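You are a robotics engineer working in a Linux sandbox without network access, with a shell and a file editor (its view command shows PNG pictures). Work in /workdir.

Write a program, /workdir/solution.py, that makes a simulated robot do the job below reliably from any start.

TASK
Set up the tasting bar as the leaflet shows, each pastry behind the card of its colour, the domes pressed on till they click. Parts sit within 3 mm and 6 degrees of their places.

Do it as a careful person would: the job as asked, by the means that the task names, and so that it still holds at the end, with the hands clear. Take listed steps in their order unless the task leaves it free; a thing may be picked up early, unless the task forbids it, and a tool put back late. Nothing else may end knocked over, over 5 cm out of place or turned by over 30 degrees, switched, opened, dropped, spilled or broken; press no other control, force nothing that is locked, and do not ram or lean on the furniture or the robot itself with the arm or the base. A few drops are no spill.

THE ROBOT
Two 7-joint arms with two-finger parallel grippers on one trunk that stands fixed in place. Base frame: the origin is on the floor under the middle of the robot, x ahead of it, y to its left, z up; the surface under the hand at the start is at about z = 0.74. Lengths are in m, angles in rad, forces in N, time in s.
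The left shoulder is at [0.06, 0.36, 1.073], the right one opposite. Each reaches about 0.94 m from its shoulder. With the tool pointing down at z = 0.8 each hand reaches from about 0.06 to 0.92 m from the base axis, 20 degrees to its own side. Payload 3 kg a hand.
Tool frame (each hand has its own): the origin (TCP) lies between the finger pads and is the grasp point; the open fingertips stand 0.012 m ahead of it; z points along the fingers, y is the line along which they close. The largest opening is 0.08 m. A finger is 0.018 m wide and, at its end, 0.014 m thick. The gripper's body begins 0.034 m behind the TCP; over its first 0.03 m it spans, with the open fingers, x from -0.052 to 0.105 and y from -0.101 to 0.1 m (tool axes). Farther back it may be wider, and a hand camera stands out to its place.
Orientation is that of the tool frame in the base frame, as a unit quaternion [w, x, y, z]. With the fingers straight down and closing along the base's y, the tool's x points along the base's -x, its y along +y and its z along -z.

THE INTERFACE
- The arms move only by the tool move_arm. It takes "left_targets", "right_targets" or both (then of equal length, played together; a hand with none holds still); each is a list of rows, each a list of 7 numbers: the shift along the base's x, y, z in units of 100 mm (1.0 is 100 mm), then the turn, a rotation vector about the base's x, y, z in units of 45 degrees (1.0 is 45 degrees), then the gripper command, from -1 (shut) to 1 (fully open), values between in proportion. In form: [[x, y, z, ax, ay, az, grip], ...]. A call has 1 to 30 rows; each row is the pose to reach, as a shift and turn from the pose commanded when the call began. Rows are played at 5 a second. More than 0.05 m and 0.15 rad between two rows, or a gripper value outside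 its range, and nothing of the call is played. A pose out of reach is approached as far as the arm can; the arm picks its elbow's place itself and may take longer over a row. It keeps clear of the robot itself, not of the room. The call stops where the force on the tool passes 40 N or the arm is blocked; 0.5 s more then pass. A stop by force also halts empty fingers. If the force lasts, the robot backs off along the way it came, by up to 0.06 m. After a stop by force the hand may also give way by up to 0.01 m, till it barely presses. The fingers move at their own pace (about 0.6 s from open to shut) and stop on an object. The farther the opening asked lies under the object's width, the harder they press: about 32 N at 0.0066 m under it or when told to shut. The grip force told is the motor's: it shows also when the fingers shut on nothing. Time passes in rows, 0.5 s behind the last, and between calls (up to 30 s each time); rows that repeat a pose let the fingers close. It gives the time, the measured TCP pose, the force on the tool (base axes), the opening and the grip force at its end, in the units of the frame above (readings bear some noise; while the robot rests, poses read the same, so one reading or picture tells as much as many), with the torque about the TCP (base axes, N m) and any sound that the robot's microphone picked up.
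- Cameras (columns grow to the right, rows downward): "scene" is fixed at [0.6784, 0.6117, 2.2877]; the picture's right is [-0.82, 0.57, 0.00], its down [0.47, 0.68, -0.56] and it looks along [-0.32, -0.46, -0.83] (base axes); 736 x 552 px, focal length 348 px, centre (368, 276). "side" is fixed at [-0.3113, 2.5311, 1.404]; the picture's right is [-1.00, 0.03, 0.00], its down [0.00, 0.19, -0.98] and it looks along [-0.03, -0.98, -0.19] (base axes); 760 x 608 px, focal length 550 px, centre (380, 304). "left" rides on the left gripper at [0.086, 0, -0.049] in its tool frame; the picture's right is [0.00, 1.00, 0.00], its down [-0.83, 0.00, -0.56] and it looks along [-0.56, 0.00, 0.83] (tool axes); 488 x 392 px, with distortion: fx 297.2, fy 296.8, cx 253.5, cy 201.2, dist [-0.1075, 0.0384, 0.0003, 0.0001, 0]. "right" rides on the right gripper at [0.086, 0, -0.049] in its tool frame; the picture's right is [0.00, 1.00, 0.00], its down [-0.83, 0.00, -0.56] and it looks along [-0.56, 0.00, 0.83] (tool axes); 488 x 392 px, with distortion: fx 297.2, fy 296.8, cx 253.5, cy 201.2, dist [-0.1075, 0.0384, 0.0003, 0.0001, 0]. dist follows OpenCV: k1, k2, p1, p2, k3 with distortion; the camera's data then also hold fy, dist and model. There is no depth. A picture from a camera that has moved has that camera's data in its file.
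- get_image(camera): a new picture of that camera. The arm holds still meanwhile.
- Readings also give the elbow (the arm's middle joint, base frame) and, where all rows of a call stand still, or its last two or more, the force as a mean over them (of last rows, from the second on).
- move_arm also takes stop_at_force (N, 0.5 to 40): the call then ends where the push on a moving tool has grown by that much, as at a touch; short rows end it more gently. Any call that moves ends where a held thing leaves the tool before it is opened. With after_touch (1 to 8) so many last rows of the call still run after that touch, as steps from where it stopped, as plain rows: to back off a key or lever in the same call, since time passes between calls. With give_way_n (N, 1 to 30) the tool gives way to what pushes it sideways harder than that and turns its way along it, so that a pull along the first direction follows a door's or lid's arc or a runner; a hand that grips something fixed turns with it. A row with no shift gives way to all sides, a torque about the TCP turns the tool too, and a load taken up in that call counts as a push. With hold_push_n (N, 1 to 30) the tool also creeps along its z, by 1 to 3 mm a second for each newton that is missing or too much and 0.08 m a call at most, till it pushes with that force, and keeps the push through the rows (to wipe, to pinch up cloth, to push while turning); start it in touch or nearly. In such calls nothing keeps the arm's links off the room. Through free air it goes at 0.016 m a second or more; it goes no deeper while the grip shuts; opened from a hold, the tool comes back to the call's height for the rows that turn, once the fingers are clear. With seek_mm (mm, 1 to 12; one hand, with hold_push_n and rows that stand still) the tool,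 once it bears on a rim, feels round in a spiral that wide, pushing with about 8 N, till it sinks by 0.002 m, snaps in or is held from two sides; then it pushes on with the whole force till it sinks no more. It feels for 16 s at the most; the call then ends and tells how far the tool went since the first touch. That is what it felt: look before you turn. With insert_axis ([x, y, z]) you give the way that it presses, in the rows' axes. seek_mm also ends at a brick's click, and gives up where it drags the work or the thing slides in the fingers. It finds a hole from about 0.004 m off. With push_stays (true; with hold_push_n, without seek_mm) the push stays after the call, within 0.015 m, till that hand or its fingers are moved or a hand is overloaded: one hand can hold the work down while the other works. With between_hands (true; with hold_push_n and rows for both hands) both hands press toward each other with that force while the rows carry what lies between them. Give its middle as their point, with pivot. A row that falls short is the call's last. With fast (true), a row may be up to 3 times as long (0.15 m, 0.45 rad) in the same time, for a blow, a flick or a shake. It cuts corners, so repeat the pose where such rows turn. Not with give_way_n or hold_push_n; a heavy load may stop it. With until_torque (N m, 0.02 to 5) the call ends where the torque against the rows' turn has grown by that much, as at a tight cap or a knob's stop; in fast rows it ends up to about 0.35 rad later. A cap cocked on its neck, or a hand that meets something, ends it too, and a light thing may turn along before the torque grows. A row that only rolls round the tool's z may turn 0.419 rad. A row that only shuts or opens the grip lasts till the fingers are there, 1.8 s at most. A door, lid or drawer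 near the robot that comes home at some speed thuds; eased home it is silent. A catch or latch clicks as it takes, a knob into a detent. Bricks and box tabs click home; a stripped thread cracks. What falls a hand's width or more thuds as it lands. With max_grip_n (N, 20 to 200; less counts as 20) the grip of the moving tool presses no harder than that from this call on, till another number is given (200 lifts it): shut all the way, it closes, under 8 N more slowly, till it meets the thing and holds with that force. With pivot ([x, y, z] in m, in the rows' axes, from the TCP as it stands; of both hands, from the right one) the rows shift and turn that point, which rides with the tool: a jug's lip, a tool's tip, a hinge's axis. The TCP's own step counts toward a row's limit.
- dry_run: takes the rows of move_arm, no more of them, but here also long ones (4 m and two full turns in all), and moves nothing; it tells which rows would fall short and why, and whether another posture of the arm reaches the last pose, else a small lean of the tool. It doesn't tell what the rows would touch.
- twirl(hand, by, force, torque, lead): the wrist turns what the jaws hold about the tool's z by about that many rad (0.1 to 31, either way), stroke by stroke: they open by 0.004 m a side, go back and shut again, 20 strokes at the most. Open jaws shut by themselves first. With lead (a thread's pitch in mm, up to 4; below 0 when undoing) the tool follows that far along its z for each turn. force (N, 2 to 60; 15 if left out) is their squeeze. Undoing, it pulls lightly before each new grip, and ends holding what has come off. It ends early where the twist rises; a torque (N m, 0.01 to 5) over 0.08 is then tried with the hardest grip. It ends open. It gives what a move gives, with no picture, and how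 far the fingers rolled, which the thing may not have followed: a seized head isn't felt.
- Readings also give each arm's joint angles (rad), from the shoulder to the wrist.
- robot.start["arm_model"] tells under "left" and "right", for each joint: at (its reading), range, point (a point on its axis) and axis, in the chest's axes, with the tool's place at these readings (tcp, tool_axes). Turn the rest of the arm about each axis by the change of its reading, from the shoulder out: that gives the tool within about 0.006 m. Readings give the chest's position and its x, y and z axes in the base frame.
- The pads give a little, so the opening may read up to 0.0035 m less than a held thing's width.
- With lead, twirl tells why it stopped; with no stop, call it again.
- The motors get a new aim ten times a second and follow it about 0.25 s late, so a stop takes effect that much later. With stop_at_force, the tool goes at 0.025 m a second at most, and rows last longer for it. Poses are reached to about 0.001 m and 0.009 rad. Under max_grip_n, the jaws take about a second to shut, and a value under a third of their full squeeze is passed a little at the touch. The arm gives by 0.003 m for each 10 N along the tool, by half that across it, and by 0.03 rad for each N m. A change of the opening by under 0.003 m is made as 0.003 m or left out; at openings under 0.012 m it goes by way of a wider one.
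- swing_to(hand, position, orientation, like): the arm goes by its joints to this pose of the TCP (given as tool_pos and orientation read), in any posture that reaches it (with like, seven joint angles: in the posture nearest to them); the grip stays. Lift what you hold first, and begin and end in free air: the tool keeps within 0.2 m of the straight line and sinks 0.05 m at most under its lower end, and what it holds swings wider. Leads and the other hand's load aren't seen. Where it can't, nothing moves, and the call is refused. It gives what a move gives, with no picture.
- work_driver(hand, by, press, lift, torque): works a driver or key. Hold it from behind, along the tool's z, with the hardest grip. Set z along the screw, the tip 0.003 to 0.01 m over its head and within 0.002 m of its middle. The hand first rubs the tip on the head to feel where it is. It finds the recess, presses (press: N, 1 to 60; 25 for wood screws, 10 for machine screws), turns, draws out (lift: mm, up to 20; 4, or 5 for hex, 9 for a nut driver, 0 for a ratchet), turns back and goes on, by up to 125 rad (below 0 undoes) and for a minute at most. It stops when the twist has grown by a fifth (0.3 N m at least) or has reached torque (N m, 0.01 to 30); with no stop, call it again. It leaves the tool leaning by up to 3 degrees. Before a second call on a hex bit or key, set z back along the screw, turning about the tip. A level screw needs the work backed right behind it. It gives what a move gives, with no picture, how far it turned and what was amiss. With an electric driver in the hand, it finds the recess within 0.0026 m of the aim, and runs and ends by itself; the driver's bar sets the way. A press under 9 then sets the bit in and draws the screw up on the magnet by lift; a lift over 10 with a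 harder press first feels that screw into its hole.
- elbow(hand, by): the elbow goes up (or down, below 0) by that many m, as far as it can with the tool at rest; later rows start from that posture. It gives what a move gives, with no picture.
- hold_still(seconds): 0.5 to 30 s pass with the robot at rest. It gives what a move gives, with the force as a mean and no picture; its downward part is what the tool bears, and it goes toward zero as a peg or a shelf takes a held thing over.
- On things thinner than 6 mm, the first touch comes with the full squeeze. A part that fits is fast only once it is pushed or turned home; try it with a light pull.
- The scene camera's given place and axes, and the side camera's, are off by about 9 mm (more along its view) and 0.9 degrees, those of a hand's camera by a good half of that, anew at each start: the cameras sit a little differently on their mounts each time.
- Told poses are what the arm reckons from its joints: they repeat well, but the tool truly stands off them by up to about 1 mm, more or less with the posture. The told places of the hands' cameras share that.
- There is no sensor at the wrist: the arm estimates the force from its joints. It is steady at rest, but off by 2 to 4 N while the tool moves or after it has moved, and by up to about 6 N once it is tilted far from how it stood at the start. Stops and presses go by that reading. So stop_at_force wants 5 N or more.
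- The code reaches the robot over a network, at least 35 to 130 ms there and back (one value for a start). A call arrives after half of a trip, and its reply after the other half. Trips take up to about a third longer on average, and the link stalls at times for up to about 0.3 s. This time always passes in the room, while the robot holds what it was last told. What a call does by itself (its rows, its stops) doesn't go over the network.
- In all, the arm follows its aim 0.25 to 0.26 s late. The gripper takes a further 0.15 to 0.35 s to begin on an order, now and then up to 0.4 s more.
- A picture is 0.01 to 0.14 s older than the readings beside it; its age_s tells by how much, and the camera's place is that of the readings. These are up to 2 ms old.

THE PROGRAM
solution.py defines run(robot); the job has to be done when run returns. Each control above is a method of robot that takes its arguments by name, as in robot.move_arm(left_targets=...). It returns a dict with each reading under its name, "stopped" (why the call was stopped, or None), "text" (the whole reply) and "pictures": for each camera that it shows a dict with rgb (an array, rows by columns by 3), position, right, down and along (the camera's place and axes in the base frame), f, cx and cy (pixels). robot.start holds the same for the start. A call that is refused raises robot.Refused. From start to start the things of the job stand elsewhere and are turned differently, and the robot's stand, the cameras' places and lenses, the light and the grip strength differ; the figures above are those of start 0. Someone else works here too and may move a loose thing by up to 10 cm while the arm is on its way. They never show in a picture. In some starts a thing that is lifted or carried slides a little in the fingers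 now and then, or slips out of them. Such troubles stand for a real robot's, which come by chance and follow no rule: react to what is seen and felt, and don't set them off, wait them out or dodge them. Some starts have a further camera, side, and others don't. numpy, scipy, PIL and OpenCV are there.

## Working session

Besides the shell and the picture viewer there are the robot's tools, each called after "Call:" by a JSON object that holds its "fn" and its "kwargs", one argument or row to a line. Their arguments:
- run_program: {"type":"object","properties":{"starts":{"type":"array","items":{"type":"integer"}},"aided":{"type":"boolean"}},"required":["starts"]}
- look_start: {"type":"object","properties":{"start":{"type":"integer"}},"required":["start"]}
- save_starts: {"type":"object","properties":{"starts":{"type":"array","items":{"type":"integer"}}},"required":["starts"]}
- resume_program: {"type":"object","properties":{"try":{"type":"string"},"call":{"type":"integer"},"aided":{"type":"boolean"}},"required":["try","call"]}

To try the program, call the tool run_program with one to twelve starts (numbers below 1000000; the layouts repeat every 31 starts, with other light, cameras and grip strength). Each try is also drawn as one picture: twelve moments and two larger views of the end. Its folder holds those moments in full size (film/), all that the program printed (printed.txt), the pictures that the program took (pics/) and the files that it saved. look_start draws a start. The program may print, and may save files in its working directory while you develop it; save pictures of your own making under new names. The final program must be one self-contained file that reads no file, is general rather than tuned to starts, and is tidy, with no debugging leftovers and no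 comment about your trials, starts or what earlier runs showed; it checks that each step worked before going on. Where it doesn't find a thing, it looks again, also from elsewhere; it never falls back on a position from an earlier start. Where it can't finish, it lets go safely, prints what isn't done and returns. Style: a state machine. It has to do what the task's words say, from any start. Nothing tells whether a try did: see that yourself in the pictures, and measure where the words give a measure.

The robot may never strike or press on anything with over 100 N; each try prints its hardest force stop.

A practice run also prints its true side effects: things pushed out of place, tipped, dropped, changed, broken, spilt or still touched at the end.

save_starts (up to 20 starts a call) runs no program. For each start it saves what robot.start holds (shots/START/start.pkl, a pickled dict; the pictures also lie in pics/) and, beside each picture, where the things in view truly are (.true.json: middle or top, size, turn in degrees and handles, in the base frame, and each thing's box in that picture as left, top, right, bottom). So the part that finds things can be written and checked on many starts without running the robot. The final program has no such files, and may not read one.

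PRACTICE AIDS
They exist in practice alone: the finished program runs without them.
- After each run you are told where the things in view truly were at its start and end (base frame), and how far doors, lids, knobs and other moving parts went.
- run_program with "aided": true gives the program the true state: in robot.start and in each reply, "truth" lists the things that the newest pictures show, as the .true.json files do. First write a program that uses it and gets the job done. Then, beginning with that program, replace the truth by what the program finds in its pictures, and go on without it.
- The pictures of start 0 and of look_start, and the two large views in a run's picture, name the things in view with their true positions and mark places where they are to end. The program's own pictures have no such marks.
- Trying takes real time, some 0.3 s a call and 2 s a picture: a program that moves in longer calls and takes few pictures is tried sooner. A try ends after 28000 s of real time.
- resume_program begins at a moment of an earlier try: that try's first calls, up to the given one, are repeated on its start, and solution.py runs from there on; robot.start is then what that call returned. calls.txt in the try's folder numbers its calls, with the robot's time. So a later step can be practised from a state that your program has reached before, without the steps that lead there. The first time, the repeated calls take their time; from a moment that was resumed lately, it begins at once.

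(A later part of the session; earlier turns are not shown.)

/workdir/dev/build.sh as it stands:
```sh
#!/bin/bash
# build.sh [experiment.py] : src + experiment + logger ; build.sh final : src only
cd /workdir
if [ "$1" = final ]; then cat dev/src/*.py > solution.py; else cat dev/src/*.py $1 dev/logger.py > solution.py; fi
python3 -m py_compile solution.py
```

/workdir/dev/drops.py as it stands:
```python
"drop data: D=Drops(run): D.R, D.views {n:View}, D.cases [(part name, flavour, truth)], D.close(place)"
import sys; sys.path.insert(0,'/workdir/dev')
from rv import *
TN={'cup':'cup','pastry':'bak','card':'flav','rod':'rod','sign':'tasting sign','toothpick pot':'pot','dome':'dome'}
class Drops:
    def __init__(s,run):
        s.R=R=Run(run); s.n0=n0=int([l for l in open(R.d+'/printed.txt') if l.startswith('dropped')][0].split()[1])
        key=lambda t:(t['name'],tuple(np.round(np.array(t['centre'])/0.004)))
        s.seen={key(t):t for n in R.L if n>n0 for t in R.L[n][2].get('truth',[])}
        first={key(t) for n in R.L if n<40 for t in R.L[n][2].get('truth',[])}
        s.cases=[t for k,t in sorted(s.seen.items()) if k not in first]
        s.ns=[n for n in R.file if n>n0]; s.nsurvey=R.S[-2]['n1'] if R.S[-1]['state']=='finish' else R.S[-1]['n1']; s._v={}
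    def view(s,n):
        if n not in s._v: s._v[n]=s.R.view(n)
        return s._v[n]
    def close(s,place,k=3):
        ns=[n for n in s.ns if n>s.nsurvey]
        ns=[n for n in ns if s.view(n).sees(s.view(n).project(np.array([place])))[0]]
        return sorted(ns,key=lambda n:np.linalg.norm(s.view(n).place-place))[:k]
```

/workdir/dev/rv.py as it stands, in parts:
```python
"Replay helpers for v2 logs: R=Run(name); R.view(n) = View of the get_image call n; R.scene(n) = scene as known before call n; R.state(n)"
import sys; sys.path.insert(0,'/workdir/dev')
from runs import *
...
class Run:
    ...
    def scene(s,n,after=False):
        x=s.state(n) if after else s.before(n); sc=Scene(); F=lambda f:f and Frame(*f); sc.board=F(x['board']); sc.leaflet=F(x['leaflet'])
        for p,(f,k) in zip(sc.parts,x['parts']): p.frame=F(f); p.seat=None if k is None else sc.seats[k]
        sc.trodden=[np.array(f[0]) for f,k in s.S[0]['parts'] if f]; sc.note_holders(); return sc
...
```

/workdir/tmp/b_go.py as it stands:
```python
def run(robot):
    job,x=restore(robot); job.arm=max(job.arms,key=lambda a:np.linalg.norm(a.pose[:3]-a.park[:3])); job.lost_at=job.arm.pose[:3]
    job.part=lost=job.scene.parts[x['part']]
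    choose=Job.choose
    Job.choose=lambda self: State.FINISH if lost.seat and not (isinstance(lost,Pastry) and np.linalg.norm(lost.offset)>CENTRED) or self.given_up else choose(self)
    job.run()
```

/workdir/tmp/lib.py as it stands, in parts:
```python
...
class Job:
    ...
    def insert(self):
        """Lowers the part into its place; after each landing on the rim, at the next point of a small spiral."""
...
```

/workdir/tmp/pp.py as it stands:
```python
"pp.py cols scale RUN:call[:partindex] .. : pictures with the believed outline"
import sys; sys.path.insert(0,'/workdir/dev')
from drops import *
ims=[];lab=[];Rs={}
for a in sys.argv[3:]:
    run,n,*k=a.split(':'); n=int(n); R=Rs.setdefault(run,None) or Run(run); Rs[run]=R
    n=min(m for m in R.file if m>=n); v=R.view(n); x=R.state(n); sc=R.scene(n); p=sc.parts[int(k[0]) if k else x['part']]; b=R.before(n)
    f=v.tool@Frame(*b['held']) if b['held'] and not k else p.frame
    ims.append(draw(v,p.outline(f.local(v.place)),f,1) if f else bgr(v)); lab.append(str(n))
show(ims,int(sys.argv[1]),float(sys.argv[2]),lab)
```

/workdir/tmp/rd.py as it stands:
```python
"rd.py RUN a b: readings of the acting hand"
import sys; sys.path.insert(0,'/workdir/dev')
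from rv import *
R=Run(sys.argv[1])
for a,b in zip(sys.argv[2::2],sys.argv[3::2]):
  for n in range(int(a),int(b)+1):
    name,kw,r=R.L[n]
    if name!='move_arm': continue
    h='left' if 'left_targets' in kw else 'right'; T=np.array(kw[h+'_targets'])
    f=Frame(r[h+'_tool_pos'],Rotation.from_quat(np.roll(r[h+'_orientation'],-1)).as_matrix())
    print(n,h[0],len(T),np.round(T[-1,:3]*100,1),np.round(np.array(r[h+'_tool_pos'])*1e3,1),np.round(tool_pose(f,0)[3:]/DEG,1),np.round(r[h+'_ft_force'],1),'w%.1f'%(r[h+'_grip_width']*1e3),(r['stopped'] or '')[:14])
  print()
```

```bash
cd /workdir; cut -c1-150 runs/040_start10/trace.txt
```

```text
0 913 survey > SURVEY brown_pastry l Rcu(0.1,-0.8 0.87 334) Rpa(0.7,-0.0 0.97 292) Rpa(1.4,0.3 0.88 274) Rpa(1.2,-0.5 0.77 260) missing brown pastry
56 997 survey > CHOOSE brown_pastry l Rcu(0.2,-0.8 0.88 336) Rpa(0.7,-0.0 0.97 292) Rpa(1.4,0.3 0.89 275) Rpa(1.2,-0.5 0.76 259) missing 
```

```bash
cd /workdir; sed -i 's/p.frame=F(f); p.seat=None if k is None else sc.seats\[k\]/p.frame=F(f); p.offset=np.zeros(3); p.seat=None if k is None else sc.seats[k]/' tmp/mkexp.py dev/rv.py; rm -rf runs/039_start7/pics runs/040_start10/pics; python3 tmp/mkexp.py 035_start7 756 tmp/b_go.py
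```

```text
(no output)
```

Call:
{"fn": "resume_program", "kwargs": {
  "try": "035_start7",
  "call": 756,
  "aided": true
}}

```text
start 7: the program ran to its end; ended at 1630 s after 320 calls; force stops 0; side effects: taste bakpia3 broken; picture: runs/041_start7/film.png
truly, at the start (base frame, m): tasting board middle [0.633, 0.052, 0.755], turned -89.0 degrees; sample cup middle [0.357, 0.306, 0.75], turned 157.0 degrees; green bakpia pastry middle [0.836, 0.26, 0.756], turned 63.0 degrees; green flavour card middle [0.771, -0.127, 0.768], turned -87.0 degrees; sample cup middle [0.584, 0.373, 0.75], turned 119.0 degrees; yellow bakpia pastry middle [0.891, 0.367, 0.756], turned 63.0 degrees; yellow flavour card middle [0.779, -0.287, 0.768], turned -87.0 degrees; sample cup middle [0.45, 0.043, 0.75], turned 164.0 degrees; purple bakpia pastry middle [0.809, 0.207, 0.756], turned 63.0 degrees; purple flavour card middle [0.767, -0.047, 0.768], turned -87.0 degrees; sample cup middle [0.404, 0.216, 0.75], turned 26.0 degrees; brown bakpia pastry middle [0.863, 0.314, 0.756], turned 63.0 degrees; brown flavour card middle [0.775, -0.207, 0.768], turned -87.0 degrees; sign rod middle [0.748, 0.11, 0.813], turned 95.0 degrees; sign rod middle [0.754, 0.04, 0.813], turned 95.0 degrees; tasting sign middle [0.515, 0.016, 0.762], turned -91.0 degrees
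truly, at the end (base frame, m): tasting board middle [0.633, 0.052, 0.755], turned -89.0 degrees; sample cup middle [0.631, 0.119, 0.772], turned 158.0 degrees; green bakpia pastry middle [0.631, 0.198, 0.779], turned 56.0 degrees; green flavour card middle [0.771, -0.127, 0.768], turned -87.0 degrees; sample cup middle [0.63, 0.197, 0.772], turned 120.0 degrees; yellow bakpia pastry middle [0.632, 0.12, 0.779], turned 67.0 degrees; yellow flavour card middle [0.779, -0.287, 0.768], turned -87.0 degrees; sample cup middle [0.634, 0.042, 0.772], turned 170.0 degrees; purple bakpia pastry middle [0.634, 0.042, 0.779], turned 66.0 degrees; purple flavour card middle [0.767, -0.047, 0.768], turned -87.0 degrees; sample cup middle [0.635, -0.037, 0.772], turned 21.0 degrees; brown bakpia pastry middle [0.635, -0.038, 0.779], turned 68.0 degrees; brown flavour card middle [0.775, -0.207, 0.768], turned -87.0 degrees; sign rod middle [0.748, 0.11, 0.813], turned 95.0 degrees; sign rod middle [0.754, 0.04, 0.813], turned 95.0 degrees; tasting sign middle [0.515, 0.016, 0.762], turned -91.0 degrees
dome: no way to its place
dome: not between the fingers
dome: did not stay where it was set down
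Not done: dome
Not done: dome
Not done: green card
Not done: yellow card
Not done: purple card
Not done: brown card
Not done: toothpick pot
Not done: rod
Not done: rod
Not done: sign
```

```bash
cd /workdir; sed 's/ R[a-z][a-z]([^)]*)//g' runs/041_start7/trace.txt | cut -c1-150
```

```text
0 1179 survey > CHOOSE dome r missing 
54 1179 choose > APPROACH dome r cost 18 yaw 89>180 pitch -35 Spot
54 1213 approach > GRASP dome r M(-0.2,0.1 0.34 47) M(-0.8,1.9 0.42 59) M(-0.8,1.9 0.44 62)
58 1223 grasp > CARRY dome r M(-0.7,-2.6 0.46 54) H(0.0,0.0 p0.0 y0.0 1.00 85)
65 1223 carry > PUT_BACK dome r H(0.0,0.0 p0.0 y0.0 1.00 85) H(0.0,0.0 p0.0 y0.0 1.00 85) H(0.0,0.0 p0.0 y0.0 1.00 85) H(0.0,0.0 p0.0 y0.0 1.00 85) !!
73 1223 put_back > CARRY dome r
73 1231 carry > AIM dome r
75 1235 aim > INSERT dome r H(0.0,0.0 p0.0 y0.0 0.88 75) H(0.0,0.0 p0.0 y0.0 0.25 21)
79 1240 insert > RELEASE dome r left21.6
82 1243 release > CHECK dome r
84 1243 check > SURVEY dome r M(-0.6,-1.7 0.44 61) M(-0.7,-1.7 0.42 59)
85 1304 survey > CHOOSE dome r missing 
132 1304 choose > APPROACH dome r cost 12 yaw 167>180 pitch -35 Spot
132 1320 approach > GRASP dome r M(-1.0,-0.6 0.34 48) M(-1.6,-3.3 0.45 63) M(-1.6,-3.4 0.46 65)
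137 1328 grasp > SURVEY dome r !!not between the fingers
141 1402 survey > CHOOSE dome r missing 
197 1402 choose > APPROACH dome r cost 13 yaw 183>180 pitch -35 Spot
197 1447 approach > GRASP dome r M(-1.0,-0.2 0.45 63) M(-1.3,1.3 0.44 61) M(-1.3,1.3 0.43 60)
204 1456 grasp > CARRY dome r M(1.3,0.2 0.38 45) H(0.0,0.0 p0.0 y0.0 0.60 51)
211 1461 carry > AIM dome r
213 1463 aim > INSERT dome r H(0.0,0.0 p0.0 y0.0 0.87 76) left47.3 H(0.0,0.0 p0.0 y0.0 0.87 79)
218 1468 insert > RELEASE dome r left55.4 left79.4
222 1470 release > CHECK dome r
224 1471 check > SURVEY dome r !!did not stay where it was set down
226 1540 survey > CHOOSE dome r missing 
283 1540 choose > APPROACH dome r cost 1 yaw 130>131 pitch 0 Seat
283 1588 approach > GRASP dome r M(-0.0,0.2 1.00 41)
291 1598 grasp > CARRY dome r M(0.0,0.0 0.98 41) H(0.0,0.0 p0.0 y0.0 0.70 54)
298 1601 carry > AIM dome r
300 1605 aim > INSERT dome r H(0.0,0.0 p0.0 y0.0 0.50 39) B(-0.3,-0.3 0.84 89) H(0.0,0.0 p0.0 y0.0 0.73 57) B(-0.4,-0.5 0.91 74)
304 1610 insert > PRESS dome r left19.4
307 1618 press > RELEASE dome r
313 1621 release > CHECK dome r
315 1621 check > CHOOSE dome r B(-0.2,-0.4 0.87 125) M(0.8,-0.4 1.00 40)
316 1630 finish > DONE dome r
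```

```bash
cd /workdir; python3 - <<'E'
import sys; sys.path.insert(0,'/workdir/dev')
from rv import *
R=Run('041_start7')
for n in (66,68,212,213,215,216,217,219,220,221,222):
    name,kw,r=R.L[n]; print(n,name,r.get('stopped'),'|',r['text'][:330].replace('\n',' ') if name=='dry_run' or 'reach' in r['text'] else '')
E
python3 tmp/rd.py 041_start7 62 66; python3 tmp/rd.py 041_start7 208 225; python3 tmp/pp.py 4 0.75 041_start7:58 041_start7:61 041_start7:76 041_start7:79 041_start7:137 041_start7:140 041_start7:218 041_start7:225
```

```text
66 dry_run None | right hand would fall short: row 3, 4 (row 3: the arm would meet the other arm; short by 0.041 m and 0.157 rad; no clear posture reaches the last pose from here; it does with the tool turned by [0.14, 0.0, 0.209] rad about the base axes)
68 dry_run None | right hand would fall short: row 4, 5 (row 4: the arm would meet the other arm; short by 0.043 m and 0.14 rad; no clear posture reaches the last pose from here; it does with the tool turned by [0.14, 0.0, 0.209] rad about the base axes)
212 dry_run None | every row is in reach
213 move_arm None | 
215 move_arm None | t: 1461.7 left_tool_pos: [0.4202, 0.4804, 1.1201] left_orientation: [-0.13, -0.001, 0.991, -0.003] left_ft_force: [-1.4, 0.8, -2.3] left_moment: [-0.07, -0.31, 0.11] left_grip_width: 0.08 left_grasp_force: 0.0 left_joint angles: [-0.337, -0.387, 0.044, 2.309, -0.054, 1.473, -0.284] left_elbow: [0.0199, 0.3419, 1.3969] right_tool
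216 move_arm None | t: 1462.5 left_tool_pos: [0.4202, 0.4804, 1.1201] left_orientation: [-0.13, -0.001, 0.991, -0.003] left_ft_force: [-1.4, 0.8, -2.3] left_moment: [-0.07, -0.3, 0.13] left_grip_width: 0.08 left_grasp_force: 0.0 left_joint angles: [-0.337, -0.387, 0.044, 2.309, -0.054, 1.473, -0.284] left_elbow: [0.0199, 0.3419, 1.3969] right_tool_
217 move_arm None | t: 1463.3 left_tool_pos: [0.4202, 0.4804, 1.1201] left_orientation: [-0.13, -0.001, 0.991, -0.003] left_ft_force: [-1.5, 0.8, -2.3] left_moment: [-0.06, -0.28, 0.12] left_grip_width: 0.08 left_grasp_force: 0.2 left_joint angles: [-0.337, -0.387, 0.044, 2.309, -0.054, 1.473, -0.284] left_elbow: [0.0199, 0.3419, 1.3969] right_tool
219 move_arm None | t: 1464.4 left_tool_pos: [0.4202, 0.4804, 1.1201] left_orientation: [-0.13, -0.001, 0.991, -0.003] left_ft_force: [-1.5, 0.8, -2.4] left_moment: [-0.08, -0.3, 0.13] left_grip_width: 0.08 left_grasp_force: 0.0 left_joint angles: [-0.337, -0.387, 0.044, 2.309, -0.054, 1.473, -0.284] left_elbow: [0.0199, 0.3419, 1.3969] right_tool_
220 move_arm None | t: 1465.2 left_tool_pos: [0.4202, 0.4804, 1.1201] left_orientation: [-0.13, -0.001, 0.991, -0.003] left_ft_force: [-1.5, 0.8, -2.4] left_moment: [-0.06, -0.3, 0.12] left_grip_width: 0.08 left_grasp_force: 0.1 left_joint angles: [-0.337, -0.387, 0.044, 2.309, -0.054, 1.473, -0.284] left_elbow: [0.0199, 0.3419, 1.3969] right_tool_
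221 move_arm None | t: 1466.4 left_tool_pos: [0.4202, 0.4804, 1.1201] left_orientation: [-0.13, -0.001, 0.991, -0.003] left_ft_force: [-1.5, 0.8, -2.3] left_moment: [-0.06, -0.32, 0.13] left_grip_width: 0.08 left_grasp_force: 0.0 left_joint angles: [-0.337, -0.387, 0.044, 2.309, -0.054, 1.473, -0.284] left_elbow: [0.0199, 0.3419, 1.3969] right_tool
222 move_arm None | t: 1467.6 left_tool_pos: [0.4202, 0.4804, 1.1201] left_orientation: [-0.13, -0.001, 0.991, -0.003] left_ft_force: [-1.5, 0.8, -2.3] left_moment: [-0.05, -0.3, 0.11] left_grip_width: 0.08 left_grasp_force: 0.0 left_joint angles: [-0.337, -0.387, 0.044, 2.309, -0.054, 1.473, -0.284] left_elbow: [0.0199, 0.3419, 1.3969] right_tool_
62 r 2 [-1.  -1.6  1. ] [ 640.2 -217.1  777.7] [ 90.5 -35.1 -10.5] [-1.7  0.6  0.8] w75.8 
63 r 3 [0. 0. 0.] [ 640.2 -217.   777.8] [ 90.5 -35.1 -10.5] [-1.6  0.7  0.8] w55.3 
64 r 6 [ 0.  0. 30.] [ 640.2 -217.   807.3] [ 90.5 -35.1 -10.5] [-1.8  1.6 -1.2] w55.3 

208 r 2 [ 2.1 -0.1  0.9] [343.  298.3 777.5] [179.4 -34.7   2.4] [ 1.4 -0.1  0.6] w76.0 
209 r 3 [0. 0. 0.] [343.3 298.3 777.8] [179.4 -34.7   2.4] [ 1.4 -0.2  0.6] w54.5 
210 r 6 [ 0.  0. 30.] [343.2 298.1 807.5] [179.4 -34.7   2.4] [ 2.3 -1.2  0.3] w54.5 
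213 r 16 [-10.2   1.9  18.8] [333.1 300.  825.7] [-179.8   54.3   -0.2] [-1.6  1.4 -1.7] w54.5 
215 r 2 [-0.1 -0.  -3. ] [333.1 299.9 825.7] [-179.8   54.3   -0.2] [-1.4  1.4 -1.7] w54.5 
216 r 12 [ -0.1   0.1 -47.4] [333.1 299.9 825.7] [-179.8   54.3   -0.2] [-1.5  1.4 -1.6] w54.5 
217 r 12 [  0.    0.  -47.4] [333.1 299.9 825.6] [-179.8   54.3   -0.2] [-1.4  1.3 -1.6] w54.5 
219 r 14 [ -0.1   0.1 -55.3] [333.1 299.9 825.7] [-179.8   54.3   -0.2] [-1.5  1.3 -1.6] w54.5 
220 r 14 [  0.    0.  -55.4] [333.1 299.9 825.7] [-179.8   54.3   -0.2] [-1.4  1.4 -1.6] w54.5 
221 r 27 [ -0.1   0.1 -26.8] [333.1 299.9 825.7] [-179.8   54.3   -0.2] [-1.5  1.3 -1.6] w54.5 
222 r 27 [  0.    0.  -26.8] [333.1 299.9 825.7] [-179.8   54.3   -0.2] [-1.4  1.4 -1.6] w54.5 
223 r 3 [0. 0. 0.] [333.1 299.9 825.7] [-179.8   54.3   -0.2] [-1.5  1.4 -1.5] w66.5 
224 r 6 [ 0.  0. 60.] [333.5 299.9 836.8] [-179.7   54.1    0. ] [-1.3  1.7 -2.2] w66.5 
```

View /workdir/tmp/a.png

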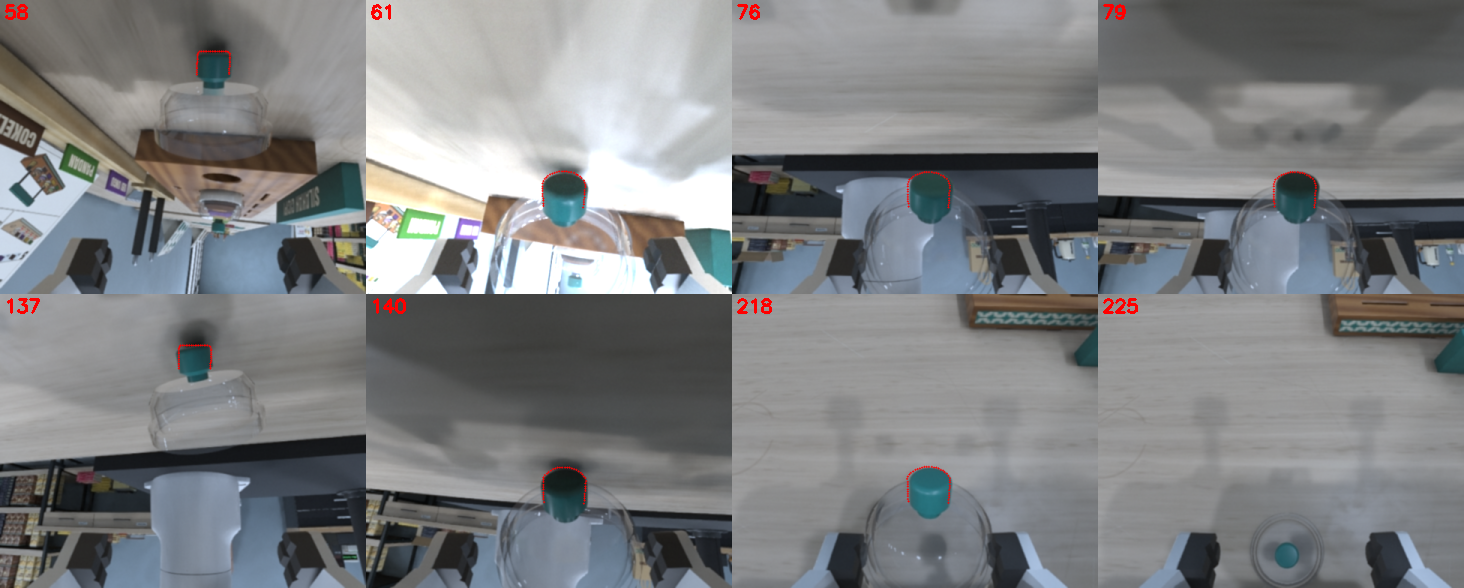

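```bash
cd /workdir; ls; ls dev dev/src; wc -l dev/src/*; cat dev/build.sh
```

```text
__pycache__
dev
pics
runs
shots
solution.py
start0
tmp
dev:
ba.py
base.py
bias.py
build.sh
domes.py
drops.py
dry.py
ev.py
exp_a.py
exp_b.py
exp_c.py
exp_common.py
exp_d.py
exp_drop.py
exp_e.py
exp_inject.py
exp_survey.py
geo.py
held.py
joints.py
logger.py
none.py
odd.py
past.py
pic.py
press.py
reach.py
runs.py
rv.py
sheet.py
show.py
slid.py
slides.py
slips.py
smoke.py
src
src_old
src_v2
src_v3
src_v4
src_v5
src_v6
t_cal.py
t_card.py
t_case.py
t_dome.py
t_fallen.py
t_find.py
t_first.py
t_held.py
t_lying.py
t_miss.py
t_pad.py
t_plan.py
t_shape.py

dev/src:
00_head.py
02_parts.py
05_arm.py
10_view.py
15_edges.py
20_board.py
22_leaflet.py
25_looks.py
30_scene.py
35_reach.py
40_plan.py
50_job.py
   105 dev/src/00_head.py
    33 dev/src/02_parts.py
   163 dev/src/05_arm.py
   124 dev/src/10_view.py
   164 dev/src/15_edges.py
   113 dev/src/20_board.py
    43 dev/src/22_leaflet.py
   432 dev/src/25_looks.py
   347 dev/src/30_scene.py
   123 dev/src/35_reach.py
   156 dev/src/40_plan.py
   432 dev/src/50_job.py
  2235 total
#!/bin/bash
# build.sh [experiment.py] : src + experiment + logger ; build.sh final : src only
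cd /workdir
if [ "$1" = final ]; then cat dev/src/*.py > solution.py; else cat dev/src/*.py $1 dev/logger.py > solution.py; fi
python3 -m py_compile solution.py
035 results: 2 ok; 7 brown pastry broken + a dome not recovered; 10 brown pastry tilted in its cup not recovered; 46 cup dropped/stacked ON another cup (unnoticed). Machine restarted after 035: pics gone
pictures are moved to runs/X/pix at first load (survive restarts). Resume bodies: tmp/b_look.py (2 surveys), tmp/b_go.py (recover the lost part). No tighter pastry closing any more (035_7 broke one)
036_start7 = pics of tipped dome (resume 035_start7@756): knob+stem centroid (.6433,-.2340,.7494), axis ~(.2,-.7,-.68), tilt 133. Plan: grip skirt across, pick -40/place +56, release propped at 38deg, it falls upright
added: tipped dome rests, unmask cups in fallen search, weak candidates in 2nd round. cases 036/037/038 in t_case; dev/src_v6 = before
```

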